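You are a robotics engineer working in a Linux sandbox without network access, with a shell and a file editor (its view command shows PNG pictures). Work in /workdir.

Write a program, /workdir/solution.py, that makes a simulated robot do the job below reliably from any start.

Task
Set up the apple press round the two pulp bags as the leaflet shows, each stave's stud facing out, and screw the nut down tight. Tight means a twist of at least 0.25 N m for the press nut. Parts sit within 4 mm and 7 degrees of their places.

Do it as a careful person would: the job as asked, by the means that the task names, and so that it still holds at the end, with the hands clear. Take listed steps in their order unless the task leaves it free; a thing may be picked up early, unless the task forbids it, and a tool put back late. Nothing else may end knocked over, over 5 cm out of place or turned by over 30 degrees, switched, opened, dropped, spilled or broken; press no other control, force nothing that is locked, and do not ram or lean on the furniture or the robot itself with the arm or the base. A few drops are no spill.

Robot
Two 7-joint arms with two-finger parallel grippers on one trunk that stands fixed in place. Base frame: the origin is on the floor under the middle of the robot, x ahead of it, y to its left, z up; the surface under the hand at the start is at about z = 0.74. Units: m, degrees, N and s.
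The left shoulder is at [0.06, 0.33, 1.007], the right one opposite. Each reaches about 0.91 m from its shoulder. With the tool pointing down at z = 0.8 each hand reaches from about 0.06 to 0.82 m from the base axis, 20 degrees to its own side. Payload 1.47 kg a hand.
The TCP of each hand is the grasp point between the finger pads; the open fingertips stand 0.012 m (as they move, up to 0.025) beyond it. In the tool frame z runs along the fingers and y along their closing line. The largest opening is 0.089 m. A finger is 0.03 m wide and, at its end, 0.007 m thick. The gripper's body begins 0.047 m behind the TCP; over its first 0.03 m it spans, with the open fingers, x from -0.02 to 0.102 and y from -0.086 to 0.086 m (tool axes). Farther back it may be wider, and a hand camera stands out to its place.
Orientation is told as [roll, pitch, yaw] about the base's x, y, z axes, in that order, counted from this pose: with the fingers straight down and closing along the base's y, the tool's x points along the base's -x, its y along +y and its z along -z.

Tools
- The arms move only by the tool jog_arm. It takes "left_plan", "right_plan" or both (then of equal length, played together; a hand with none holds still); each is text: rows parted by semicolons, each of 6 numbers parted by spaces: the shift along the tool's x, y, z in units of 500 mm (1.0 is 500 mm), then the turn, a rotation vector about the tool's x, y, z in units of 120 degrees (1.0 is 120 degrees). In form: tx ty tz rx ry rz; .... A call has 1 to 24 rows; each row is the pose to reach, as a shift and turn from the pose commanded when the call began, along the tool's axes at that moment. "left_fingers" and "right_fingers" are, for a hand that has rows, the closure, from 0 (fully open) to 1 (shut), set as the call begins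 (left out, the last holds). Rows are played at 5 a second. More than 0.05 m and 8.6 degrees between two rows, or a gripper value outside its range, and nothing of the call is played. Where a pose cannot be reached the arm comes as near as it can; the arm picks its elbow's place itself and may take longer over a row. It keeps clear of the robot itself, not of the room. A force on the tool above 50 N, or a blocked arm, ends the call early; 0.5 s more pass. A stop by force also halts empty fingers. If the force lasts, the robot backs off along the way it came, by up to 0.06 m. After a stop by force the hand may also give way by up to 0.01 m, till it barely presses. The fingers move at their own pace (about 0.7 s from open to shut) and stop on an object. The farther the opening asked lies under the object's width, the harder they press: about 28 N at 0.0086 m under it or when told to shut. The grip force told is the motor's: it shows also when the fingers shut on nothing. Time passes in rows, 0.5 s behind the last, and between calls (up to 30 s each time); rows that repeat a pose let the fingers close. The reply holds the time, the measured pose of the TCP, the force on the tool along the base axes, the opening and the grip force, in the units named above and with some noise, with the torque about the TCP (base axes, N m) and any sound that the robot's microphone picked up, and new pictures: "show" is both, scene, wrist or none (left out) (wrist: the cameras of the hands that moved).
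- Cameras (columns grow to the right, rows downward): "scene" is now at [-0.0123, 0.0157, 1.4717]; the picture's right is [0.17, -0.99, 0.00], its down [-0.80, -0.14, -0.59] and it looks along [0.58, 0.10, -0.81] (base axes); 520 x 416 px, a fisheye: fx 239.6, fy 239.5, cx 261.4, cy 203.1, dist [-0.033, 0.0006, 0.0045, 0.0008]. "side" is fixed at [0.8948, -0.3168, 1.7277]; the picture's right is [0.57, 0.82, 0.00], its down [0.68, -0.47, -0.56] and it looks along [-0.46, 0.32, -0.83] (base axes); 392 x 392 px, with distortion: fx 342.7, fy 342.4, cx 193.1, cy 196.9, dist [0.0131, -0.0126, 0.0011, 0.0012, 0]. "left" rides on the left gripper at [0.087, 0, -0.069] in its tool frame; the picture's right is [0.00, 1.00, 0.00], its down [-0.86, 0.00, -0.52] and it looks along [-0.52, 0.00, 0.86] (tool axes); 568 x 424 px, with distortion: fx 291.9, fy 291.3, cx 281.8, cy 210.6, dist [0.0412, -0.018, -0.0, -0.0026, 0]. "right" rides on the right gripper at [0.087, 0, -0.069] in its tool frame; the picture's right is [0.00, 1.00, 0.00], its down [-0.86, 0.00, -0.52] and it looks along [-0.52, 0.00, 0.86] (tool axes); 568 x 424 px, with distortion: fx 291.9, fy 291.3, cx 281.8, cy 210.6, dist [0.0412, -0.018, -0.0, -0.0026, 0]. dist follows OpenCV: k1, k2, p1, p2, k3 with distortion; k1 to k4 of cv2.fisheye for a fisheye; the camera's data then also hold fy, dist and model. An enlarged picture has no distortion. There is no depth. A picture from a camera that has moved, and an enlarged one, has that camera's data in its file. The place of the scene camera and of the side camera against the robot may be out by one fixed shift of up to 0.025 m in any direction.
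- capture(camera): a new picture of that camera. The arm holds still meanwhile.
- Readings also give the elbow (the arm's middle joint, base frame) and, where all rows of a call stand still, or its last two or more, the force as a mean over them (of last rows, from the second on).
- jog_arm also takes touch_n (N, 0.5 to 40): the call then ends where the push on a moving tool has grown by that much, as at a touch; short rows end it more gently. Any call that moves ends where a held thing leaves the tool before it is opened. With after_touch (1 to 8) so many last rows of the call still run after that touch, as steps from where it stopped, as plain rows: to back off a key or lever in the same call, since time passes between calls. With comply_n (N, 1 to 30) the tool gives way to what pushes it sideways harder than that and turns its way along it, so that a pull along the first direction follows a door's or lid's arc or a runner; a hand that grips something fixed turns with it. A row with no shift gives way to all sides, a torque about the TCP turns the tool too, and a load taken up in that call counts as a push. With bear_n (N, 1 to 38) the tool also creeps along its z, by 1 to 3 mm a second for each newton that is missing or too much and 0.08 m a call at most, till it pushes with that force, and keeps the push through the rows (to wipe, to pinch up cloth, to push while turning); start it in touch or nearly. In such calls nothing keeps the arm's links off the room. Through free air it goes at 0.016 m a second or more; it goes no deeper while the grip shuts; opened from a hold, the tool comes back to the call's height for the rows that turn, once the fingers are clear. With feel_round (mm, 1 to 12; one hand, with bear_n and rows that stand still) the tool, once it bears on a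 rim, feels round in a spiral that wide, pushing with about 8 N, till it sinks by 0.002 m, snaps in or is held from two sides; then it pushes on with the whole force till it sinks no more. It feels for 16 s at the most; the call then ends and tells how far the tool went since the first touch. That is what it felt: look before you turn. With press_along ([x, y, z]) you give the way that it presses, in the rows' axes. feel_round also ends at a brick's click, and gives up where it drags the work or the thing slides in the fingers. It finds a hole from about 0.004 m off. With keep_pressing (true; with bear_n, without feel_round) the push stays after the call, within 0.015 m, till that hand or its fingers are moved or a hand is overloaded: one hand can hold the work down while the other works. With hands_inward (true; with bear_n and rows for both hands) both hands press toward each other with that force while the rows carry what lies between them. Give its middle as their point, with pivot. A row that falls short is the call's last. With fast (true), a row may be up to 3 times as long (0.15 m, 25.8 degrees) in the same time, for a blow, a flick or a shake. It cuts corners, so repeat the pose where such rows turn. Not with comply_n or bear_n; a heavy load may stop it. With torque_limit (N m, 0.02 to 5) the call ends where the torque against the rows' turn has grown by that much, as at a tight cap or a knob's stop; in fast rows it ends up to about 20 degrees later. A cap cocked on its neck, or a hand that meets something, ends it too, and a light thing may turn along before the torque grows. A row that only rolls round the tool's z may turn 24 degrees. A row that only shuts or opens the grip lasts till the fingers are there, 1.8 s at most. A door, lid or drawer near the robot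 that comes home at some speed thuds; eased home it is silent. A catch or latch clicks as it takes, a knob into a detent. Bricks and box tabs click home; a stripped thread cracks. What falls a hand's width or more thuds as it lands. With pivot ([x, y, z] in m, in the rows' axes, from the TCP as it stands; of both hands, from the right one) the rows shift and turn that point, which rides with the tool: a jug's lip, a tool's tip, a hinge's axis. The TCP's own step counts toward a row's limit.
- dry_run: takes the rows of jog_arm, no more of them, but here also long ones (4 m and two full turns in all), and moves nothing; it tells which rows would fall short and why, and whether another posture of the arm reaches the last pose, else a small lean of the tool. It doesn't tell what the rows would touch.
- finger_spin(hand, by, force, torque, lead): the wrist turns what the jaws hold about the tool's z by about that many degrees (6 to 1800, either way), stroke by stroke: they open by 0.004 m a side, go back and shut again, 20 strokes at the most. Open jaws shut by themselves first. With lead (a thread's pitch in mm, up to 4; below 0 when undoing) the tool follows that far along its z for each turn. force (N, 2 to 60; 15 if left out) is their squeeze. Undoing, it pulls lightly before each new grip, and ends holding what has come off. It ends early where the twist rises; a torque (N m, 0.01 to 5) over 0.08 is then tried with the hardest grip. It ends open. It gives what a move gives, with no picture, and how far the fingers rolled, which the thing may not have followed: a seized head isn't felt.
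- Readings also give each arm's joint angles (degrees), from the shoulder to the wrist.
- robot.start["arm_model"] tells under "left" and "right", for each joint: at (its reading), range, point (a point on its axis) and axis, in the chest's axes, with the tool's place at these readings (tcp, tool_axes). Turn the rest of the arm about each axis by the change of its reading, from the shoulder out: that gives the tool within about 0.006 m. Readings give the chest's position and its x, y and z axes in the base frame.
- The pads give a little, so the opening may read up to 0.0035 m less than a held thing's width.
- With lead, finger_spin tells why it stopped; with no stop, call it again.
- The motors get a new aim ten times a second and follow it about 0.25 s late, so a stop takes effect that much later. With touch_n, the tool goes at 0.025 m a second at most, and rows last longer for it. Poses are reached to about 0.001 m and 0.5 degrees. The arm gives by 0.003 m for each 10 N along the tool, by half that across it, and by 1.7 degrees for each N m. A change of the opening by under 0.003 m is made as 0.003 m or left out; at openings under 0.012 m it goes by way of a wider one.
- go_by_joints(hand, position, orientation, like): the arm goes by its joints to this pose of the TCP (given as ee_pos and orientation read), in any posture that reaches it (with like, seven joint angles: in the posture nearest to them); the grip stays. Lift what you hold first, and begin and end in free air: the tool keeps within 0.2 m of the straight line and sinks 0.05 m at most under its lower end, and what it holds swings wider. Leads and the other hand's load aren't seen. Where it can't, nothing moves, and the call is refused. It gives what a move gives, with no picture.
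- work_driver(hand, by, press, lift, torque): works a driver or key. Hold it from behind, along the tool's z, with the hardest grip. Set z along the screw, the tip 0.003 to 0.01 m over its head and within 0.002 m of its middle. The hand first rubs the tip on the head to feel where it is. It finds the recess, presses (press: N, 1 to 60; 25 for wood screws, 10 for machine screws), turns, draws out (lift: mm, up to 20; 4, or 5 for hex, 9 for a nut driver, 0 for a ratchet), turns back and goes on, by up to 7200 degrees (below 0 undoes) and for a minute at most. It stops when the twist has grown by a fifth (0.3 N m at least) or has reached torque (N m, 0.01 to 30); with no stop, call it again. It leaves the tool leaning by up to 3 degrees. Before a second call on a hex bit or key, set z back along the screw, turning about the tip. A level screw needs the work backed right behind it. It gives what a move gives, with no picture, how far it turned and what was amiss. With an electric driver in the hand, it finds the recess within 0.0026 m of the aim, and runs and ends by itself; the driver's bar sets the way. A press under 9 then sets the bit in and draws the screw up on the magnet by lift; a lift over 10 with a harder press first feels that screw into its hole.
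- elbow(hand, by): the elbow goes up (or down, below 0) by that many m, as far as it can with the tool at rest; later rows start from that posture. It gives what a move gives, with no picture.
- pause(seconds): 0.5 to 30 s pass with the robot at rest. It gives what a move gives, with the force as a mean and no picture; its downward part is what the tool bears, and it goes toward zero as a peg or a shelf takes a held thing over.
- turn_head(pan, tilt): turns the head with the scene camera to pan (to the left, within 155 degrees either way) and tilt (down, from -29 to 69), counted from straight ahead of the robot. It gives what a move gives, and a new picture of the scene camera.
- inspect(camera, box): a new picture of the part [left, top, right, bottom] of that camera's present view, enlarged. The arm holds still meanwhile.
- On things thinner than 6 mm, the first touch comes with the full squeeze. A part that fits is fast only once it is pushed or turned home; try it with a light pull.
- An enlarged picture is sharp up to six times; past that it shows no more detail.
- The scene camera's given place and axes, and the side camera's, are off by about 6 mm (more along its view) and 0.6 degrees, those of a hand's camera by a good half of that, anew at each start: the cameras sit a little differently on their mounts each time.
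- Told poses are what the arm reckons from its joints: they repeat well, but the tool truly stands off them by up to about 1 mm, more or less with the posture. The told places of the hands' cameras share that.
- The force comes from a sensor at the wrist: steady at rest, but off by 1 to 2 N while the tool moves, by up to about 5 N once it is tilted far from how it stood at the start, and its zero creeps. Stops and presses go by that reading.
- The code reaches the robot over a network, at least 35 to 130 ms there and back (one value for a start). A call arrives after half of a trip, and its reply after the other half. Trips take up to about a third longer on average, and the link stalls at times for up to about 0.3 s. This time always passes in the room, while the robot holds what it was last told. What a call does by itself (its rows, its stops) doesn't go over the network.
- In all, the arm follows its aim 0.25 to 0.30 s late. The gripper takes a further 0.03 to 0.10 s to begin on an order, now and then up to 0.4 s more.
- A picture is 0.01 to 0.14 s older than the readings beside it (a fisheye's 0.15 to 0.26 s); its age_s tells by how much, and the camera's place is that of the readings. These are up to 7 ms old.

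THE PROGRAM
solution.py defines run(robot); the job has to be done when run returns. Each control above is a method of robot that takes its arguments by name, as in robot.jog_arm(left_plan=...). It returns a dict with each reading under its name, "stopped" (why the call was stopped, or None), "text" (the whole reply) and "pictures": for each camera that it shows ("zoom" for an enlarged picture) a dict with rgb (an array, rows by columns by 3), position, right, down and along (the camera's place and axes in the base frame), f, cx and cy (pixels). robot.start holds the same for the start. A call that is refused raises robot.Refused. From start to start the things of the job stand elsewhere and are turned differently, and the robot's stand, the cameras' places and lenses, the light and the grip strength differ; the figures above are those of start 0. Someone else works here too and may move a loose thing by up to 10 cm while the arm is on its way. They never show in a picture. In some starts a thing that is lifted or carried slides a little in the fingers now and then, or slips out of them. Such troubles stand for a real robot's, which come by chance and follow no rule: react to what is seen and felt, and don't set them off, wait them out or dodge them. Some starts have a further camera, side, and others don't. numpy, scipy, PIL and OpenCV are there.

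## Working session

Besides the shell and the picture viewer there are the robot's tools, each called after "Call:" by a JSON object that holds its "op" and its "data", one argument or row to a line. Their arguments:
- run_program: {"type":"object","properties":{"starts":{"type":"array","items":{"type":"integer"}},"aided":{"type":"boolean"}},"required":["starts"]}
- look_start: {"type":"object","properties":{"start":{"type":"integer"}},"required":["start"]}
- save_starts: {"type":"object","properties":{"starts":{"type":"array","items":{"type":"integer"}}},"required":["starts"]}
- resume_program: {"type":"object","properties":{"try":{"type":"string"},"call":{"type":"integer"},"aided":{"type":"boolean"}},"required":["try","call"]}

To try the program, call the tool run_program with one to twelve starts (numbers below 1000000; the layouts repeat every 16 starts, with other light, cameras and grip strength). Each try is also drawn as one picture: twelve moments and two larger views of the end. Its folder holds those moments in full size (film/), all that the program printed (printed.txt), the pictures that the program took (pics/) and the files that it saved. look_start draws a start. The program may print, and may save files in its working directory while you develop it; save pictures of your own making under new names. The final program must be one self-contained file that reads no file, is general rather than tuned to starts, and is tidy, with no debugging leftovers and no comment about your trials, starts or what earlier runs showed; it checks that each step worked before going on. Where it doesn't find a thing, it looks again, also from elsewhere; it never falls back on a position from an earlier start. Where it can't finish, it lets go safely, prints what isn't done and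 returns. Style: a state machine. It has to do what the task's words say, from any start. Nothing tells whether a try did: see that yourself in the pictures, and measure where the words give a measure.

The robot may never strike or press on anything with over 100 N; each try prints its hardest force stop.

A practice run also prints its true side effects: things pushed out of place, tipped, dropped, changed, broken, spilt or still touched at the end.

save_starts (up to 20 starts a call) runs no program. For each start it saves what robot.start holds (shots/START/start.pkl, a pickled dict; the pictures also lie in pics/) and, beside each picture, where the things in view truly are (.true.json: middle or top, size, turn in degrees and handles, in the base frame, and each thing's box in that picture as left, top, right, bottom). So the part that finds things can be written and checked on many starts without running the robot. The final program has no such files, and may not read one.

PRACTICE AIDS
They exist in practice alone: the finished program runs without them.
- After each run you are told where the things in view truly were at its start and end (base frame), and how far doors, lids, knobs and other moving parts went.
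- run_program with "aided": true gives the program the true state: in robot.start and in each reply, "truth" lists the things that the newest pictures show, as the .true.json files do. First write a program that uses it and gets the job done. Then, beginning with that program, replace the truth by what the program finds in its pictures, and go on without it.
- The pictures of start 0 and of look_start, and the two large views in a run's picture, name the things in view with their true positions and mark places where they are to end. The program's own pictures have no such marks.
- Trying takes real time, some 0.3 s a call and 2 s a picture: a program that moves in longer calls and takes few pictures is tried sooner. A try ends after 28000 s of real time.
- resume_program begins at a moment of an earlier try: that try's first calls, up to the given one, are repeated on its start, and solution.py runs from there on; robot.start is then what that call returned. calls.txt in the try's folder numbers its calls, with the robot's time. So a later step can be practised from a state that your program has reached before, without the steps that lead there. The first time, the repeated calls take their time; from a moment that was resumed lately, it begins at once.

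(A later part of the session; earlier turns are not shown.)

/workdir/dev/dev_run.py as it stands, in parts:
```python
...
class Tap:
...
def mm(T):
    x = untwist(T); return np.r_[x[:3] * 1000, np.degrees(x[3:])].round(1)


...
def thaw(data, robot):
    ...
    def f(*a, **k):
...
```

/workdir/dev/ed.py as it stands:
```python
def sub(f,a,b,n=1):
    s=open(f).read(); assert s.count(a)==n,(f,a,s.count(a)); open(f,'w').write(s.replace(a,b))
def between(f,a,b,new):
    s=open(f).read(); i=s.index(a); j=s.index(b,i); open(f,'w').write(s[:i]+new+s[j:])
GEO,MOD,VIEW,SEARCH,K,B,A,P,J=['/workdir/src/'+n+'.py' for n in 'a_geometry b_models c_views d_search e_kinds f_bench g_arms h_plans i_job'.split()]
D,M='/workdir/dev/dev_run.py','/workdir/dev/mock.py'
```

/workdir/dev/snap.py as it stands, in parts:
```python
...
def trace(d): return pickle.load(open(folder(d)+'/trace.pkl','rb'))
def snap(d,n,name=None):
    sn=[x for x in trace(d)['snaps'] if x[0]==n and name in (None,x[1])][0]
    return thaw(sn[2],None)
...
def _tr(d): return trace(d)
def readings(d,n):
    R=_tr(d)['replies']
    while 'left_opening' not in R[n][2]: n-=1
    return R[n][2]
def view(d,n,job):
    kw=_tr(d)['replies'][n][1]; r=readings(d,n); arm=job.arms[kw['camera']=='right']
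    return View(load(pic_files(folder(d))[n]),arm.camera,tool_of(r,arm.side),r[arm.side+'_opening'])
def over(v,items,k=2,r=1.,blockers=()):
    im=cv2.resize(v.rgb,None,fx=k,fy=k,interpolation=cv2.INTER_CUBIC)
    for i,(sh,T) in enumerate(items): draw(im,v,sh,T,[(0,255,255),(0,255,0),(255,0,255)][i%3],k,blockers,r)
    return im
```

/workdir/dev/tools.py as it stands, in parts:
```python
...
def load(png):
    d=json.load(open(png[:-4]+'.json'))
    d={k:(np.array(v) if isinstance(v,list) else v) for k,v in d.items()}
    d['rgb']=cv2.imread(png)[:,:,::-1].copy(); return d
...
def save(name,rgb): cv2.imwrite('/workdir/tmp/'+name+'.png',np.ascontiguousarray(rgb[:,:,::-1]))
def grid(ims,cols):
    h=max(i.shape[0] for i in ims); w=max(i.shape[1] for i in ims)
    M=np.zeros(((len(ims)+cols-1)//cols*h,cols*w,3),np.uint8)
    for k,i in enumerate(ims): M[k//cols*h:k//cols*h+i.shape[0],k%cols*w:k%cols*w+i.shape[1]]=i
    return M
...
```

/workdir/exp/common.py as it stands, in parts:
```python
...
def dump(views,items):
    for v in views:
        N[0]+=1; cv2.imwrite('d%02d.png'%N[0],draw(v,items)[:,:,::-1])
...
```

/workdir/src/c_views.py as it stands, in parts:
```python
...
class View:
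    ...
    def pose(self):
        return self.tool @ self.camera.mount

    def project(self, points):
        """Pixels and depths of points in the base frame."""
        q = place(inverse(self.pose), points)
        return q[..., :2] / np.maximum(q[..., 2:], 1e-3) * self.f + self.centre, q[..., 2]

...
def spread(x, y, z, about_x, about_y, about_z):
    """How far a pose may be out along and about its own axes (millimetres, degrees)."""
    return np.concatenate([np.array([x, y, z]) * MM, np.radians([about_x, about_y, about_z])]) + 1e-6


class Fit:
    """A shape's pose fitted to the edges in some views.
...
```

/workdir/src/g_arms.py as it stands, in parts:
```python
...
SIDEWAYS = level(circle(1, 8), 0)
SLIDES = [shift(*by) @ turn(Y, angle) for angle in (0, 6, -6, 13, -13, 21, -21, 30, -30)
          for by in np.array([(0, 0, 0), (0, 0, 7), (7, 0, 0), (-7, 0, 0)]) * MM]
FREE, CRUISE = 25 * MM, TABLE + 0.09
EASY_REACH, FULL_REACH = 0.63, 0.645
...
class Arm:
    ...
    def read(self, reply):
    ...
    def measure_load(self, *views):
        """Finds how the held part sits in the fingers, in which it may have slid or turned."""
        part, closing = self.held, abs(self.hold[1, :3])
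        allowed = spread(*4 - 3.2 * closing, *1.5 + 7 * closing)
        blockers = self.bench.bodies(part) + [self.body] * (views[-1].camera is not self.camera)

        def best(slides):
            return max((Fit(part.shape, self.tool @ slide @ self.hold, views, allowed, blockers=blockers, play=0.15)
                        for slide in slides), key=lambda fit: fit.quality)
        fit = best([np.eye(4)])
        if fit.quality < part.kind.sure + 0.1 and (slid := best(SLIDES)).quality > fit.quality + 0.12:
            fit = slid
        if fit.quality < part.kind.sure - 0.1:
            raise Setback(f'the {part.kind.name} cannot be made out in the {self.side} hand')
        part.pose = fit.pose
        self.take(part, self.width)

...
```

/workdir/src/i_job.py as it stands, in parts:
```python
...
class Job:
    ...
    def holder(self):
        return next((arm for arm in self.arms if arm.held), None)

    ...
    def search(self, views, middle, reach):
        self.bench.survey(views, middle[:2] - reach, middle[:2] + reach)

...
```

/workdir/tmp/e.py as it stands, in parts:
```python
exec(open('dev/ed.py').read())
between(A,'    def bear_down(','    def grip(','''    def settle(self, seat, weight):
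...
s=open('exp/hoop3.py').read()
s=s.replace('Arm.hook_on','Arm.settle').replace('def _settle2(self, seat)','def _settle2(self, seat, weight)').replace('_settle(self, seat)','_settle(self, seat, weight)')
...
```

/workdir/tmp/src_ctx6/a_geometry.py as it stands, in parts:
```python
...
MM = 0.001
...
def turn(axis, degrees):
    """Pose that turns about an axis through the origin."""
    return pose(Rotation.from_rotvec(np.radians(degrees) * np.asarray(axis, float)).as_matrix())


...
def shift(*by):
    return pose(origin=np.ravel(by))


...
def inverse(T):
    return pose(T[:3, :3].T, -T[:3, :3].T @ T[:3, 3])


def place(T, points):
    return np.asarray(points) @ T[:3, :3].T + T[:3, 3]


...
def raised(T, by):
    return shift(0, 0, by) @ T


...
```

```bash
cd /workdir && cat src/c_views.py; sed -n '/^class Shape/,$p' src/a_geometry.py
```

```text
# ---------------------------------------------------------------- pictures and edge fitting

class Camera:
    """A hand camera: where it sits on the tool, and how it shows colours."""

    def __init__(self, picture, tool):
        axes = np.column_stack([picture['right'], picture['down'], picture['along']])
        self.mount = self.told = inverse(tool) @ pose(Rotation.from_matrix(axes).as_matrix(), picture['position'])
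        self.f, self.centre = picture['f'], np.array([picture['cx'], picture['cy']])
        self.size = np.array(picture['rgb'].shape[1::-1])
        self.table_tone = None

    def learn_colours(self, views):
        self.table_tone = table_tone(views)
        colours.cache_clear()

    def aimed(self, eye, target, yaw, above=6):
        """Tool pose that shows the target a little above the picture's middle, turned by yaw."""
        along = unit(np.subtract(target, eye))
        return frame(eye, np.cross(along, turn(Z, yaw)[:3, 1]), along) @ turn(X, -above) @ inverse(self.mount)

    def window(self, tool, target, radius):
        """The part of the picture that holds a ball round the target."""
        x = place(inverse(tool @ self.mount), target)
        half = np.clip(radius / x[2] * self.f / self.size[1], 1 / 12, 1 / 2) * self.size
        middle = np.clip(x[:2] / x[2] * self.f + self.centre, half, self.size - half)
        return np.concatenate([middle - half, middle + half]).round().astype(int).tolist()


class View:
    """One picture without distortion, with the state of the hand that took it."""

    def __init__(self, picture, camera, tool, opening):
        self.camera, self.tool, self.opening = camera, tool, opening
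        self.f, self.centre = picture['f'], np.array([picture['cx'], picture['cy']])
        self.rgb = picture['rgb']
        self.size = np.array(self.rgb.shape[1::-1])
        self.lens = np.array([[self.f, 0, self.centre[0]], [0, self.f, self.centre[1]], [0, 0, 1]])
        if 'dist' in picture:
            given = self.lens.copy()
            given[1, 1] = picture['fy']
            maps = cv2.initUndistortRectifyMap(given, np.asarray(picture['dist']), None, self.lens,
                                               self.size.tolist(), cv2.CV_32FC1)
            self.rgb = cv2.remap(self.rgb, *maps, cv2.INTER_CUBIC, borderMode=cv2.BORDER_REPLICATE)

    def smooth(self):
        return cv2.GaussianBlur(self.rgb.astype(np.float32), (0, 0), 0.6)

    @property
    def pose(self):
        return self.tool @ self.camera.mount

    def project(self, points):
        """Pixels and depths of points in the base frame."""
        q = place(inverse(self.pose), points)
        return q[..., :2] / np.maximum(q[..., 2:], 1e-3) * self.f + self.centre, q[..., 2]

    def frames(self, points, border):
        pixels, depth = self.project(points)
        return (depth > 0.02) & (pixels > border).all(-1) & (pixels < self.size - 1 - border).all(-1)

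    def shows(self, points, border=3, blockers=()):
        """Which points are in the picture, and not behind the own fingers or a blocker."""
        seen, eye = self.frames(points, border), self.pose[:3, 3]
        for solids, T in [(fingers(whole_mm(self.opening)), self.tool), *blockers]:
            rays, to_middle = unit(points - eye), place(T, solids.middle) - eye
            near = seen & (np.linalg.norm(np.cross(rays, to_middle), axis=-1) < solids.radius)
            if near.any():
                seen[near] = ~solids.hides(place(inverse(T), eye), place(inverse(T), points[near]))
        return seen


def sample(image, pixels):
    pixels = pixels.astype(np.float32)
    return cv2.remap(image, pixels[..., 0], pixels[..., 1], cv2.INTER_LINEAR,
                     borderMode=cv2.BORDER_REPLICATE)


def find_edges(view, pixels, along, reach):
    """For each pixel, the offset across `along` to the best edge within reach, and its contrast."""
    step = max(0.5, reach / 10)
    offsets = step * np.arange(-np.ceil(reach / step) - 2, np.ceil(reach / step) + 3)
    across = along[:, ::-1] * [-1, 1]
    line = pixels[:, None] + offsets[:, None] * across[:, None]
    colour = sum(sample(view.smooth, line + s * along[:, None]) for s in (-1.5, 0, 1.5)) / 3
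    change = colour[:, 2:] - colour[:, :-2]
    grey = change.mean(2, keepdims=True)
    slope = np.sqrt(grey[..., 0] ** 2 + 3 * ((change - grey) ** 2).sum(2))
    slope /= colour.mean((1, 2))[:, None] + 25
    before, peak, after = slope[:, :-2], slope[:, 1:-1], slope[:, 2:]
    offsets = offsets[2:-2]
    merit = np.sqrt(peak) * (peak >= before) * (peak > after) * np.exp(-0.8 * (offsets / reach) ** 2)
    i, k = np.arange(len(pixels)), merit.argmax(1)
    bend = np.minimum(before[i, k] - 2 * peak[i, k] + after[i, k], -1e-9)
    offset = offsets[k] + step * np.clip((before[i, k] - after[i, k]) / (2 * bend), -0.5, 0.5)
    return offset, peak[i, k] * (merit[i, k] > 0)


def visible_edges(shape, T, view, blockers):
    """Which of the shape's edge points a view should show."""
    eye = place(inverse(T), view.pose[:3, 3])
    sight = unit(eye - shape.points)
    one, other = (sight * shape.normals).sum(1), (sight * shape.others).sum(1)
    seen = (np.maximum(one, other) > 0.12) & (shape.sharp | (np.minimum(one, other) < 0))
    seen &= abs((sight * shape.tangents).sum(1)) < 0.93
    if seen.any():
        seen[seen] = ~shape.hides(eye, shape.points[seen])
        seen[seen] = view.shows(place(T, shape.points[seen]), 5, blockers)
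    return seen


class Match:
    """How the edges in one view lie against a shape's edges, as weighted linear equations.

    `rows @ x = gaps` asks for the twist x of the shape, in its own frame, that closes the gaps.
    """

    def __init__(self, shape, T, view, reach, seen):
        points, tangents = shape.points[seen], shape.tangents[seen]
        pixels, depth = view.project(place(T, points))
        along = unit(view.project(place(T, points + 0.1 * MM * tangents))[0] - pixels)
        pixel = np.median(depth) / view.f
        reach = max(reach, 1.5 * pixel)
        offset, contrast = find_edges(view, pixels, along, reach / pixel)
        across = along[:, ::-1] * [-1, 1]
        slant = (across * (pixels - view.centre)).sum(1) / view.f
        normal = np.column_stack([across, -slant]) @ (inverse(T) @ view.pose)[:3, :3].T
        self.rows = np.hstack([normal, np.cross(points, normal)])
        self.gaps = offset * depth / view.f
        clear = np.clip((contrast - 0.02) / 0.06, 0, 1)
        self.scale = max(0.5 * pixel, 0.3 * reach)
        self.trust = clear / (1.5 * pixel + 0.4 * MM) ** 2
        self.agreement = clear * np.exp(-0.5 * (self.gaps / (0.6 * pixel + 0.3 * MM)) ** 2)


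def solve_matches(matches, maps, spread, towards):
    """Robust least squares for unknowns x with a prior; `maps` give each match's twist from x."""
    rows = np.vstack([m.rows @ A for m, A in zip(matches, maps)])
    gaps, trust = (np.concatenate([getattr(m, k) for m in matches]) for k in ('gaps', 'trust'))
    scale = np.concatenate([np.full(len(m.gaps), m.scale) for m in matches])
    prior, x = spread ** -2.0, np.zeros(len(spread))
    for widen in (2.0, 1.4, 1.0, 1.0):
        weight = trust / (1 + ((rows @ x - gaps) / (widen * scale)) ** 2) ** 2
        information = rows.T @ (rows * weight[:, None]) + np.diag(prior)
        x = np.linalg.solve(information, rows.T @ (weight * gaps) + prior * towards)
    return x


def spread(x, y, z, about_x, about_y, about_z):
    """How far a pose may be out along and about its own axes (millimetres, degrees)."""
    return np.concatenate([np.array([x, y, z]) * MM, np.radians([about_x, about_y, about_z])]) + 1e-6


class Fit:
    """A shape's pose fitted to the edges in some views.

    `quality` is the share of the edges due to be seen that were found, and `count` their number. `cover`
    is for the share of the shape that has the right colour. Each view may be shifted a little, as the
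    arm that carries it stands off.
    """

    def __init__(self, shape, guess, views, allowed, reaches=(4, 2.5, 1.5, 1), blockers=(), play=0.5):
        self.pose, self.quality, self.count, self.cover = guess, 0.0, 0, 0.0
        slips = np.zeros((len(views), 3))
        for k, reach in enumerate([*reaches, reaches[-1]]):
            if k in (0, len(reaches) - 1):
                seen = [visible_edges(shape, self.pose, view, blockers) for view in views]
            used = [i for i in range(len(views)) if seen[i].sum() > 3]
            if not used:
                return
            matches = [Match(shape, self.pose @ shift(slips[i]), views[i], reach * MM, seen[i]) for i in used]
            maps = np.tile(np.eye(6, 6 + slips.size), (len(used), 1, 1))
            for A, i in zip(maps, used):
                A[:3, 6 + 3 * i:9 + 3 * i] = np.eye(3)
            spreads = np.concatenate([allowed, np.full(slips.size, play * MM)])
            towards = np.concatenate([untwist(inverse(self.pose) @ guess), -slips.ravel()])
            x = solve_matches(matches, maps, spreads, towards)
            self.pose = self.pose @ twist(x[:6])
            slips += x[6:].reshape(-1, 3)
        agreement = np.concatenate([m.agreement for m in matches])
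        self.quality, self.count = agreement.sum() / (len(agreement) + 8), len(agreement)

    @property
    def merit(self):
        return self.quality + self.cover

    def convinces(self, quality, cover=0.4):
        return self.quality > quality and self.cover > cover


def adjoint(T):
    """Matrix that takes a twist in the frame T to the frame that T is given in."""
    A = np.kron(np.eye(2), T[:3, :3])
    A[:3, 3:] = np.cross(T[:3, 3], T[:3, :3].T).T
    return A


def calibrate(press, views):
    """Fits the cameras' mounts and the press's pose together, by the press and the open fingers."""
    cameras = list(dict.fromkeys(view.camera for view in views))
    first_slip = 6 + 6 * len(cameras)
    spreads = np.concatenate([spread(10, 10, 0.3, 0.02, 0.02, 5),
                              np.tile(spread(4, 4, 4, 0.4, 0.4, 0.4), len(cameras)),
                              np.tile(spread(0.5, 0.5, 0.5, 0.05, 0.05, 0.05), len(views))])
    state, guess = np.zeros(len(spreads)), press
    for camera in cameras:
        camera.mount = camera.told
    for step, reach in enumerate((8, 7, 6, 5, 4, 3, 2.5, 2, 1.5, 1, 1)):
        matches, maps = [], []
        for i, view in enumerate(views):
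            mount, slip = 6 + 6 * cameras.index(view.camera), first_slip + 6 * i
            shown = press @ twist(state[slip:slip + 6])
            for shape, T, moves in ((PRESS, shown, (0, slip)), (FINGERTIPS, view.tool, ())):
                seen = visible_edges(shape, T, view, ()) if moves else view.frames(place(T, shape.points), 5)
                if seen.sum() > 3 and (step > 2 or not moves):
                    matches.append(Match(shape, T, view, reach * MM, seen))
                    maps.append(np.zeros((6, len(state))))
                    maps[-1][:, mount:mount + 6] = -adjoint(inverse(T) @ view.pose)
                    for column in moves:
                        maps[-1][:, column:column + 6] = np.eye(6)
        state += solve_matches(matches, maps, spreads, -state)
        press = guess @ twist(state[:6])
        for k, camera in enumerate(cameras):
            camera.mount = camera.told @ twist(state[6 + 6 * k:12 + 6 * k])
    return press, np.concatenate([m.agreement for m in matches]).mean()
class Shape(Solids):
    """A part's solids, with points along the edges that a picture can show."""

    def __init__(self, pieces, edges, step=4.0):
        super().__init__(pieces)
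        rows = [(p * MM, unit(b - a), n, m) for a, b, n, m in edges for p in spaced(a, b, step)]
        self.points, self.tangents, self.normals, self.others = map(np.array, zip(*rows))
        self.sharp = (self.normals * self.others).sum(1) < 0.5


def gap(solids, T, others, within):
    """The room between solids at the pose T and other (solids, pose) pairs, up to `within`."""
    middle, back = place(T, solids.middle), inverse(T)
    for other, U in others:
        if np.linalg.norm(place(U, other.middle) - middle) < solids.radius + other.radius + within:
            across = back @ U
            corners = place(across, other.corners)
            if (corners.max(0) > solids.low - within).all() and (corners.min(0) < solids.high + within).all():
                within = solids.nearest(place(across, other.skin), within)
                within = other.nearest(place(inverse(across), solids.skin), within)
    return within
```

```bash
cd /workdir && cat > tmp/t.py <<'E'
exec(open('/workdir/dev/snap.py').read())
d='029_start1'
ims=[]
for n0,n,after in ((119,122,133),(248,253,262)):
    job=snap(d,n0,'seat'); arm=job.holder; v=view(d,n,job)
    h2=snap(d,after,'seat').holder.hold
    closing=abs(arm.hold[1,:3]); allowed=spread(*4 - 3.2 * closing, *1.5 + 7 * closing)
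    fs=[Fit(STAVE,v.tool@h,[v],allowed,play=.15) for h in (arm.hold,h2)]
    t=[x for x in readings(d,n).get('truth') if x['name']=='stave' and x['centre'][2]>.85]
    print(t, [( (f.pose[:3,3]*1000).round(1),round(f.quality,3),f.pose[:3,2]) for f in fs], (v.tool@h2)[:3,3]*1000)
    ims.append(over(v,[(STAVE,fs[0].pose),(STAVE,fs[1].pose)],k=3)[300:1250,550:1150])
save('a',np.hstack(ims))
E
python3 tmp/t.py | cut -c1-700
```

```text
[{'name': 'stave', 'centre': [0.534, -0.012, 0.852], 'size': [0.03, 0.016, 0.112], 'yaw': -180.0, 'tilt': 2, 'foot_top_z': [0.795, 0.908]}] [(array([536.5, -15.8, 861.2]), np.float64(0.86), array([-0.04,  0.  ,  1.  ])), (array([535.4, -15.8, 852.2]), np.float64(0.892), array([0.03, 0.  , 1.  ]))] [533.78 -15.37 852.21]
[{'name': 'stave', 'centre': [0.452, -0.124, 0.86], 'size': [0.03, 0.016, 0.112], 'yaw': -72.0, 'tilt': 1, 'foot_top_z': [0.804, 0.916]}] [(array([ 455.6, -125.5,  860.6]), np.float64(0.842), array([0.  , 0.03, 1.  ])), (array([ 455.3, -124.9,  860. ]), np.float64(0.845), array([-0.  ,  0.03,  1.  ]))] [ 454.83 -123.6   857.35]
```

View /workdir/tmp/a.png

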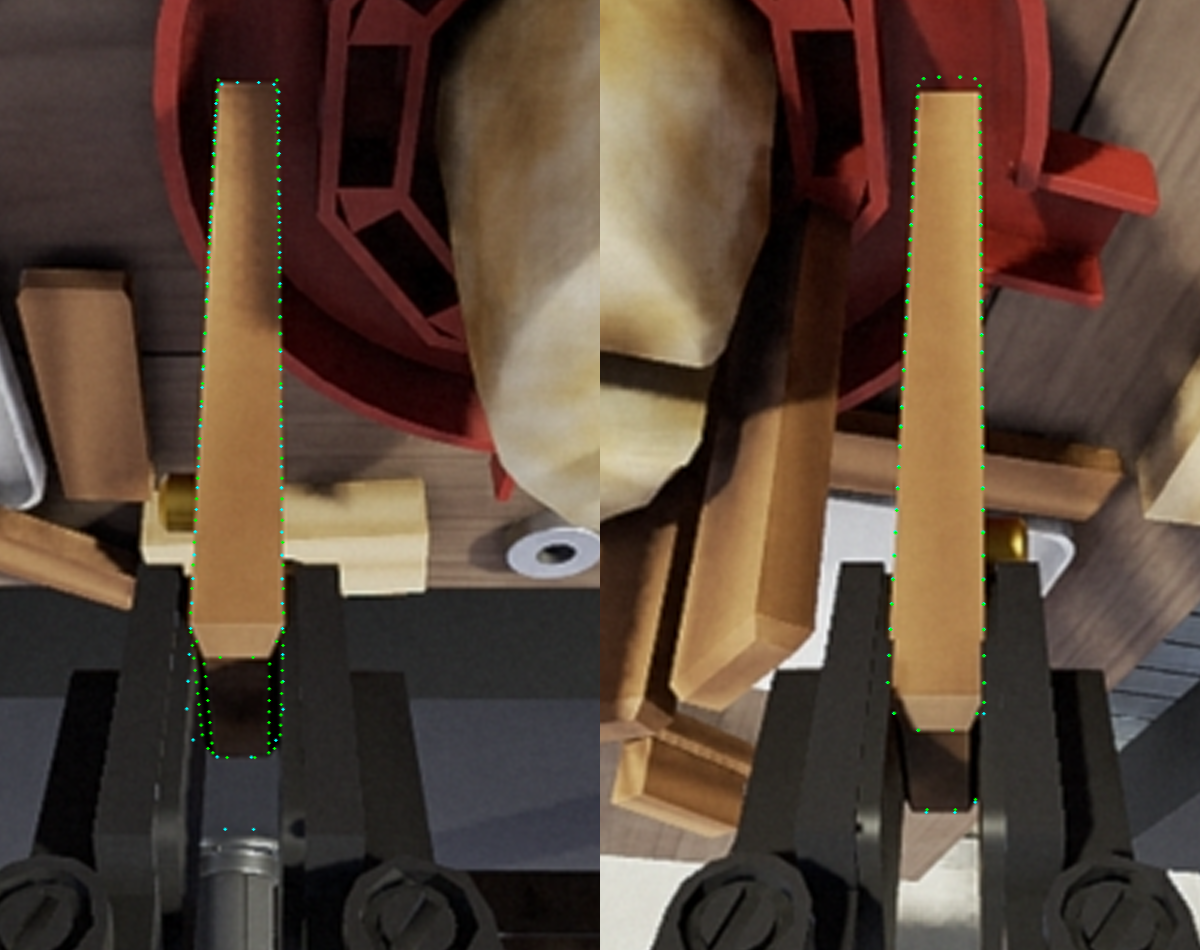

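```bash
cd /workdir && grep -H "load " runs/01[234]*/log.txt runs/029*/log.txt | sed 's/np.float64//g; s/  */ /g; s/\[ /[/g' | python3 -c "
import sys,re,numpy as np
for l in sys.stdin:
    m=re.search(r'\[(.*)\]',l)
    if not m: continue
    v=np.array(m.group(1).split(),float)
    if abs(v[:3]).max()>3.5 or abs(v[3:]).max()>3: print(l.strip().replace('runs/','').replace('/log.txt','')[:140])
" | head -70; grep -l "left the" runs/*/log.txt; grep -h "left the" runs/*/log.txt | sort | uniq -c
```

```text
012_start0: load stave q 0.736 c 0.0 n 46 [0.1 -11.6 -7.9 -8.5 0.2 -0.1]
012_start3: load stave q 0.921 c 0.0 n 129 [4.2 0.2 -0.9 0.1 0.7 0.3]
012_start3: load stave q 0.636 c 0.0 n 39 [-0. 2.1 -6.4 -2.1 0.2 -0.1]
012_start3: load stave q 0.882 c 0.0 n 137 [5.8 -0.1 -1.7 0. -0.7 -0.1]
012_start3: load stave q 0.912 c 0.0 n 117 [6.5 0.3 0.3 0.1 1.7 0.3]
029_start1: load bag q 0.615 c 0.0 n 61 [0.6 -2.7 -1.4 -4.2 1. 1.2]
029_start1: load stave q 0.918 c 0.0 n 118 [0.4 3.1 -8.9 4.7 -0.3 0.2]
029_start2: load stave q 0.767 c 0.0 n 93 [8.1 -0. -2.9 -0. 2.3 0.1]
029_start2: load stave q 0.793 c 0.0 n 94 [8.7 -0. -1.6 -0.1 0.8 0.8]
runs/012_start3/log.txt
runs/015_start0/log.txt
runs/018_start0/log.txt
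      2    SETBACK the nut left the left hand
      2    SETBACK the stave left the right hand
      1    stop 278 stopped in row 5 (right hand): the held thing left the tool; the commanded pose is now the measured one
      1    stop 449 stopped in row 5 (right hand): the held thing left the tool; the commanded pose is now the measured one
      1    stop 559 stopped in row 5 (left hand): the held thing left the tool; the commanded pose is now the measured one
      1    stop 566 stopped in row 3 (left hand): the held thing left the tool; the commanded pose is now the measured one
```

```bash
cd /workdir && cat > tmp/loadset.py <<'E'
exec(open('/workdir/dev/snap.py').read())
cases=[]
for d in ('012_start0','012_start3','014_start0','014_start5','029_start1','029_start2'):
    tr=trace(d); R=tr['replies']; sn=tr['snaps']
    for (n0,name,data),nxt in zip(sn,sn[1:]+[(10**6,)]):
        if name!='seat': continue
        pics=[n for n in range(n0+1,min(nxt[0],n0+30)+1) if n in R and R[n][0]=='inspect']
        if not pics: continue
        try: job=thaw(data,None)
        except Exception as e: print(d,n0,e); continue
        arm=job.holder
        if R[pics[0]][1]['camera']!=arm.side: continue
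        cases.append((d,n0,pics[0],arm.held.kind.name))
pickle.dump(cases,open('tmp/loadcases.pkl','wb')); print(len(cases),collections.Counter(c[3] for c in cases))
E
python3 tmp/loadset.py
cat > tmp/loadtest.py <<'E'
exec(open('/workdir/dev/snap.py').read())
cases=pickle.load(open('tmp/loadcases.pkl','rb'))
def note(*a): pass
rng=np.random.default_rng(0); errs=[]; bad=0; tot=0; t0=time.time()
sel=sys.argv[1] if len(sys.argv)>1 else 'stave'
for d,n0,n,name in cases:
    if (name=='stave')!=(sel=='stave'): continue
    job=thaw([s for s in _tr(d)['snaps'] if s[0]==n0 and s[1]=='seat'][0][2],None); arm=job.holder; v=view(d,n,job)
    r=readings(d,n); arm.read(r); arm.other.read(r); h0=arm.hold.copy()
    def run(h):
        arm.hold=h; arm.held.pose=arm.tool@h
        try: arm.measure_load(v)
        except Setback: return None
        return arm.held.pose
    P=run(h0)
    if P is None: print(d,n,name,'FAIL'); continue
    t=min((x for x in r.get('truth',[]) ),key=lambda x:np.linalg.norm(x['centre']-arm.held.middle),default=None)
    e=(np.array(t['centre'])-(place(P,[.003,0,0]) if name=='stave' else arm.held.middle))@P[:3,:3]*1000 if t else np.zeros(3)
    errs.append(e); out=[]
    hP=inverse(arm.tool)@P
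    for k in range(4):
        down=-arm.tool[2,:3]*rng.uniform(3,10)*MM
        slide=shift(down)@shift(0,0,.015)@turn(Y,rng.uniform(-9,9))@shift(0,0,-.015)
        Q=run(inverse(slide)@hP); tot+=1
        end=[0,0,-.056] if name=='stave' else [0,0,0]
        dd=None if Q is None else (place(inverse(P)@Q,end)-end)*1000
        if dd is None or np.hypot(*dd[:2])>1.2 or abs(dd[2])>4: bad+=1; out.append(None if dd is None else dd.round(1).tolist())
    if abs(e).max()>2.2 or out or len(sys.argv)>2: print(d,n,name,e.round(1),mm(inverse(h0)@hP),out)
errs=np.array(errs); print('n',len(errs),'mean',errs.mean(0),'sd',errs.std(0),'bad',bad,'of',tot,'time',round(time.time()-t0))
E
python3 tmp/loadtest.py | tail -12 | cut -c1-200
```

```text
92 Counter({'stave': 63, 'bag': 12, 'washer': 6, 'half plate': 4, 'hoop': 3, 'bridge': 2, 'nut': 2})
029_start1 341 stave [ 0.5 -0.1 -0.9] [ 0.1  0.2 -0.3  0.1  0.1 -0.1] [[0.0, 2.3, 7.9], [-0.2, -5.0, 6.6], [-0.2, -5.1, 6.7], [-0.4, -7.8, 10.1]]
029_start1 355 stave [-0.1 -0.5 -0.6] [-0.2  1.2  0.  -0.   0.4 -0.3] [[-0.1, -2.2, 6.5], [0.0, 0.8, 7.4], [-0.1, -2.4, 6.0]]
029_start1 369 stave [-0.  -0.4 -0.2] [-0.  -0.3  0.4 -0.1  0.1 -0.1] [[-0.0, -1.5, 7.9], [-0.0, -1.6, 8.0], [-0.1, -5.3, 7.0]]
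029_start1 397 stave [ 0.4 -0.3 -0.3] [-0.1  1.6 -0.6  1.4 -0.  -0.1] [[0.1, -8.6, 8.9], [0.0, 0.4, 9.8], [0.1, 6.3, 5.1], [-0.1, -4.4, 4.7]]
029_start1 402 stave [ 0.3 -0.5 -0.6] [-0.   0.2 -0.1 -0.3 -0.  -0. ] [[-0.1, -5.8, 3.1], [-0.0, 4.6, 7.2], [-0.2, -7.5, 7.6]]
029_start1 417 stave [-0.5  0.4 -0.4] [ 0.  -0.6 -1.1  0.2  0.   0. ] [[-0.3, -7.1, 9.8], [0.0, 2.9, 3.2], [-0.4, -9.8, 9.9], [-0.0, -1.3, 2.6]]
029_start1 432 stave [-0.4  0.  -0.7] [-0.  -1.1 -0.3  0.   0.  -0. ] [[-0.1, -1.8, 8.7], [-0.1, -5.5, 5.8], [-0.0, 0.1, 6.1], [-0.1, -7.6, 5.5]]
029_start2 115 stave [1.1 1.1 0.2] [ 0.  -0.6  1.2  0.3 -0.   0. ] [[0.1, -5.2, 7.0], [0.1, -2.1, 9.6], [0.1, -3.7, 5.1]]
029_start2 141 stave [-0.3 -0.8 -0.7] [-0.   1.7  0.9  0.4  0.   0.1] [[-0.0, 1.2, 5.1], [-0.1, 3.7, 6.4], [-0.0, 1.0, 5.3], [-0.1, 3.7, 6.3]]
029_start2 167 stave [ 0.2 -0.2 -0.1] [-0.1 -0.6  0.8 -0.2  0.3 -0. ] [[0.1, -2.6, 7.3], [0.1, -3.9, 5.5], [0.0, -1.6, 5.8], [0.1, -5.2, 7.1]]
029_start2 194 stave [-0.   1.3 -0.7] [ 0.2 -1.3  0.9 -0.3 -0.2  0.2] [[0.0, 4.8, 5.6], [-0.0, 5.1, 2.2], [0.1, -5.0, 8.1]]
n 63 mean [ 0.04 -0.08 -0.2 ] sd [0.38 0.74 1.33] bad 225 of 252 time 15
```

```bash
cd /workdir && python3 - <<'E'
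exec(open('dev/ed.py').read())
sub(VIEW,"(shape.sharp | (np.minimum(one, other) < 0))","(shape.sharp | (np.minimum(one, other) <= 0.12))")
sub(VIEW,"""        self.gaps = offset * depth / view.f
""","""        self.gaps, self.directions = offset * depth / view.f, abs(tangents).argmax(1)
""")
sub(VIEW,"""        self.pose, self.quality, self.count, self.cover = guess, 0.0, 0, 0.0
""","""        self.pose, self.quality, self.even_quality, self.count, self.cover = guess, 0.0, 0.0, 0, 0.0
""")
sub(VIEW,"""        self.quality, self.count = agreement.sum() / (len(agreement) + 8), len(agreement)
""","""        self.quality, self.count = agreement.sum() / (len(agreement) + 8), len(agreement)
        directions = np.concatenate([m.directions for m in matches])
        self.even_quality = np.mean(np.bincount(directions, agreement, 3) / (np.bincount(directions, None, 3) + 2))
""")
sub(VIEW,"""    `quality` is the share of the edges due to be seen that were found, and `count` their number. `cover`
    is for the share of the shape that has the right colour. Each view may be shifted a little, as the
    arm that carries it stands off.
""","""    `quality` is the share of the edges due to be seen that were found, and `count` their number; in
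    `even_quality` the edges along each of the shape's axes weigh the same. `cover` is for the share of the
    shape that has the right colour. Each view may be shifted a little, as the arm that carries it stands off.
""")
between(A,"        def best(slides):","        if fit.quality < part.kind.sure - 0.1","""        def fitted(sunk, turned_by):
            guess = raised(self.tool, -sunk) @ PADS @ turn(Y, turned_by) @ inverse(PADS) @ self.hold
            return Fit(part.shape, guess, views, allowed, blockers=blockers, play=0.15)
        fit, *slid = itertools.starmap(fitted, SLIDES)
        fit = max([fit, *slid], key=lambda other: other.even_quality + 0.06 * (other is fit))
""")
between(A,"SLIDES =","FREE, CRUISE","""SLIDES = list(itertools.product(np.array([0, 4, 8, 12]) * MM, (0, 3, -3, 6, -6, 10, -10, 15, -15, 21, -21, 29, -29)))
PADS = shift(0, 0, 15 * MM)
""")
E
python3 tmp/loadtest.py | tail -42 | cut -c1-200
```

```text
012_start0 111 stave [0. 0. 0.] [ 0.   0.4 -1.2  1.2  0.1 -0. ] [[0.1, 15.6, 6.6], [0.1, 15.6, 7.3], [0.1, 15.6, 7.4], [0.1, 15.5, 6.8]]
012_start0 122 stave [0. 0. 0.] [-0.  -0.  -0.2  0.3  0.  -0. ] [[0.0, 14.8, 6.2], [0.0, 14.9, 6.5], [0.0, 14.8, 4.0], [0.0, 14.9, 7.1]]
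012_start0 131 stave [0. 0. 0.] [-0.  -0.1 -0.3  0.  -0.   0. ] [[-0.0, -1.8, -0.7], [0.0, -4.6, -1.7], [-0.0, -1.8, -0.5]]
012_start0 140 stave [0. 0. 0.] [-0.  -0.2 -0.4  0.2 -0.1  0.1] [[0.0, -1.8, -0.6], [0.1, 14.2, 5.9], [-0.1, 26.7, 1.4], [-0.1, 26.9, 4.0]]
012_start3 102 stave [0. 0. 0.] [-0.1  0.2  0.4 -0.4  0.1  0.2] [[0.1, -1.7, -2.5], [0.1, -1.5, -2.2]]
012_start3 156 stave [0. 0. 0.] [-0.1 -0.6  0.1 -0.1 -0.2 -0. ] [[-0.1, 1.9, -2.9], [-0.1, 2.7, -4.2]]
012_start3 185 stave [0. 0. 0.] [-0.3  0.9 -1.5 -1.7  0.   0.4] [[0.0, 1.5, 1.9]]
012_start3 223 stave [0. 0. 0.] [ 0.   0.  -2.4  1.6  0.3 -0.2] [[-0.1, 5.3, 6.4]]
012_start3 310 stave [0. 0. 0.] [-0.1 -0.4 -2.8 -1.4 -0.   0.1] [[-0.4, -5.1, 4.7]]
012_start3 436 stave [0. 0. 0.] [-0.1  0.6  0.4  0.2  0.2  0.1] [[0.1, -2.2, -1.5], [0.1, -2.2, -1.5]]
014_start0 167 stave [-0.6  0.4  2.6] [-0.   0.1 -2.5  1.8  0.4  0. ] []
014_start0 194 stave [-0.1 -0.6 -0.4] [ 0.  -0.1 -1.2  0.2 -0.1 -0. ] [[0.0, -1.6, -2.4], [0.0, -1.5, -2.3], [0.0, -1.6, -2.3], [0.0, -1.6, -2.3]]
014_start0 221 stave [-0.1 -1.5  3.4] [ 0.   1.6 -3.5  0.9 -0.1  0. ] []
014_start0 274 stave [0.1 1.4 4. ] [ 0.1 -1.4 -3.5 -1.2  0.2 -0. ] []
014_start0 299 stave [ 0.4 -0.6  0.2] [-0.3 -0.1  0.1  0.6 -0.1  0.3] [[-1.1, -23.2, 1.9], [-1.1, -22.9, 2.3], [-1.4, -26.4, 7.4], [-1.7, -31.2, 9.7]]
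014_start0 351 stave [0.1 0.7 1.9] [-0.2  0.4 -1.9  1.6 -0.2 -0.2] [[-0.0, 1.4, -1.9], [-0.0, 1.4, -1.8], [-0.0, 1.4, -1.9]]
014_start5 88 stave [ 1.  -0.1  2.6] [ 0.3 -0.9 -2.6 -0.7 -0.  -0.4] [[-0.0, -1.9, -3.0]]
014_start5 115 stave [-0.1  0.1  3.1] [-0.2 -0.1 -2.4 -1.9 -0.1 -0.1] [[-0.0, 1.7, 2.3]]
014_start5 142 stave [-0.3 -0.1  3. ] [-0.2 -0.2 -1.8  1.7  0.1 -0.3] []
014_start5 193 stave [0.6 1.  4.1] [ 0.2 -1.4 -3.3 -1.3  0.  -0.3] [[0.2, -7.3, 2.0]]
014_start5 221 stave [-0.  -2.2 11.3] [  0.4   3.1 -10.1   4.    0.2  -0.3] [[0.2, -3.1, 4.3], [0.2, -3.4, 5.1], [0.2, -3.8, 5.6], [0.2, -3.6, 5.1]]
014_start5 279 stave [-0.1 -0.4  0.2] [ 0.1  0.5 -0.5  0.1  0.1  0.1] [[-0.2, -4.6, 4.5]]
014_start5 336 stave [1.  0.5 3.1] [ 0.  -0.5 -1.3  0.3  0.   0. ] []
029_start1 166 stave [-0.1  0.2  2.5] [-0.1 -1.7 -4.9 -2.2 -0.1 -0. ] []
029_start1 253 stave [ 0.  -1.1  1.6] [-0.2 -0.7 -2.4 -1.9 -0.2 -0.3] [[-0.1, 2.3, 3.2]]
029_start1 309 stave [-0.8 -1.1 -0.9] [-0.4  0.9 -0.6  1.   0.1  0.1] [[-0.1, -1.5, 0.1], [-0.1, -2.2, -0.4], [-0.1, -1.5, -0.1], [-0.1, -1.4, 0.1]]
029_start1 336 stave [ 0.5 -0.2 -0.4] [ 0.3  0.1  0.5 -0.2  0.2  0.3] [[0.1, 2.2, -3.4], [0.0, 1.5, -2.4]]
029_start1 355 stave [-0.1 -0.5 -0.6] [-0.2  1.2  0.  -0.   0.4 -0.3] [[0.1, 2.2, -3.2], [0.1, 2.0, -2.9]]
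029_start1 369 stave [-0.  -0.4 -0.2] [-0.  -0.3  0.4 -0.1  0.1 -0.1] [[0.1, 1.4, -2.0], [0.1, 1.5, -2.2], [0.1, 1.4, -2.1]]
029_start1 397 stave [ 0.4 -2.3  9.4] [ -0.1   4.8 -10.    7.5  -0.3   0.1] []
029_start1 402 stave [ 0.3 -0.5 -0.6] [-0.   0.2 -0.1 -0.3 -0.  -0. ] [[-0.8, 30.0, 8.8]]
029_start1 417 stave [-0.5 -2.8  9.6] [  0.    3.5 -10.8   5.4   0.1   0. ] []
029_start1 432 stave [-0.4  0.  -0.7] [-0.  -1.1 -0.3  0.   0.  -0. ] [[-0.6, 27.2, 7.6]]
029_start2 115 stave [1.2 0.6 3.4] [-0.1 -0.1 -2.   1.8 -0.   0.2] [[-0.6, 8.0, 4.9], [-0.3, 6.0, 2.1], [0.0, -2.6, 3.7]]
029_start2 141 stave [-0.4  0.5  2.4] [ 0.   0.3 -2.2 -0.9  0.   0.1] []
029_start2 194 stave [ 0.  -0.3  2.8] [ 0.1  0.3 -2.6  1.2 -0.2  0.2] []
n 63 mean [ 0.04 -0.19  1.18] sd [0.38 0.71 2.42] bad 60 of 252 time 114
```

```bash
cd /workdir && sed -n '/^def hull_edges/,/^class Solids/p;/^def spaced/,/^def /p' src/a_geometry.py | head -70; cat > tmp/t.py <<'E'
exec(open('/workdir/dev/snap.py').read())
cases=pickle.load(open('tmp/loadcases.pkl','rb'))
ims=[]
for d,n0,n,name in [c for c in cases if c[3]=='stave'][::4]:
    job=thaw([s for s in _tr(d)['snaps'] if s[0]==n0 and s[1]=='seat'][0][2],None); arm=job.holder; v=view(d,n,job)
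    px=v.project(place(v.tool@arm.hold,STAVE.corners))[0]; c=int(px[:,0].mean()); r=int(px[:,1].min())
    im=np.pad(v.rgb,((0,300),(60,60),(0,0)))[max(r-20,0):max(r-20,0)+300,c+60-45:c+60+45]
    ims.append(cv2.resize(im,None,fx=2,fy=2,interpolation=cv2.INTER_CUBIC))
save('a',grid(ims,8))
E
python3 tmp/t.py
```

```text
def spaced(a, b, step):
    """Points evenly spread inside a line."""
    n = max(1, round(np.linalg.norm(b - a) / step))
    return a + (np.arange(n)[:, None] + 0.5) / n * (b - a)


def hull_edges(corners):
def hull_edges(corners):
    """The edges of a convex solid: both ends, and the normals of the two faces that meet."""
    hull = ConvexHull(corners)
    for i, (triangle, beside) in enumerate(zip(hull.simplices, hull.neighbors)):
        for k, j in enumerate(beside):
            n, m = hull.equations[i, :3], hull.equations[j, :3]
            if i < j and n @ m < 0.9999:
                yield corners[triangle[k - 1]], corners[triangle[k - 2]], n, m


def rim_edges(outline, z, hole=False):
    """The edges round a level top face, or round a hole in it."""
    corners = level(outline, z)
    for a, b in zip(corners, np.roll(corners, -1, 0)):
        yield a, b, Z, unit(np.cross(b - a, Z)) * (-1 if hole else 1)


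class Solids:
```

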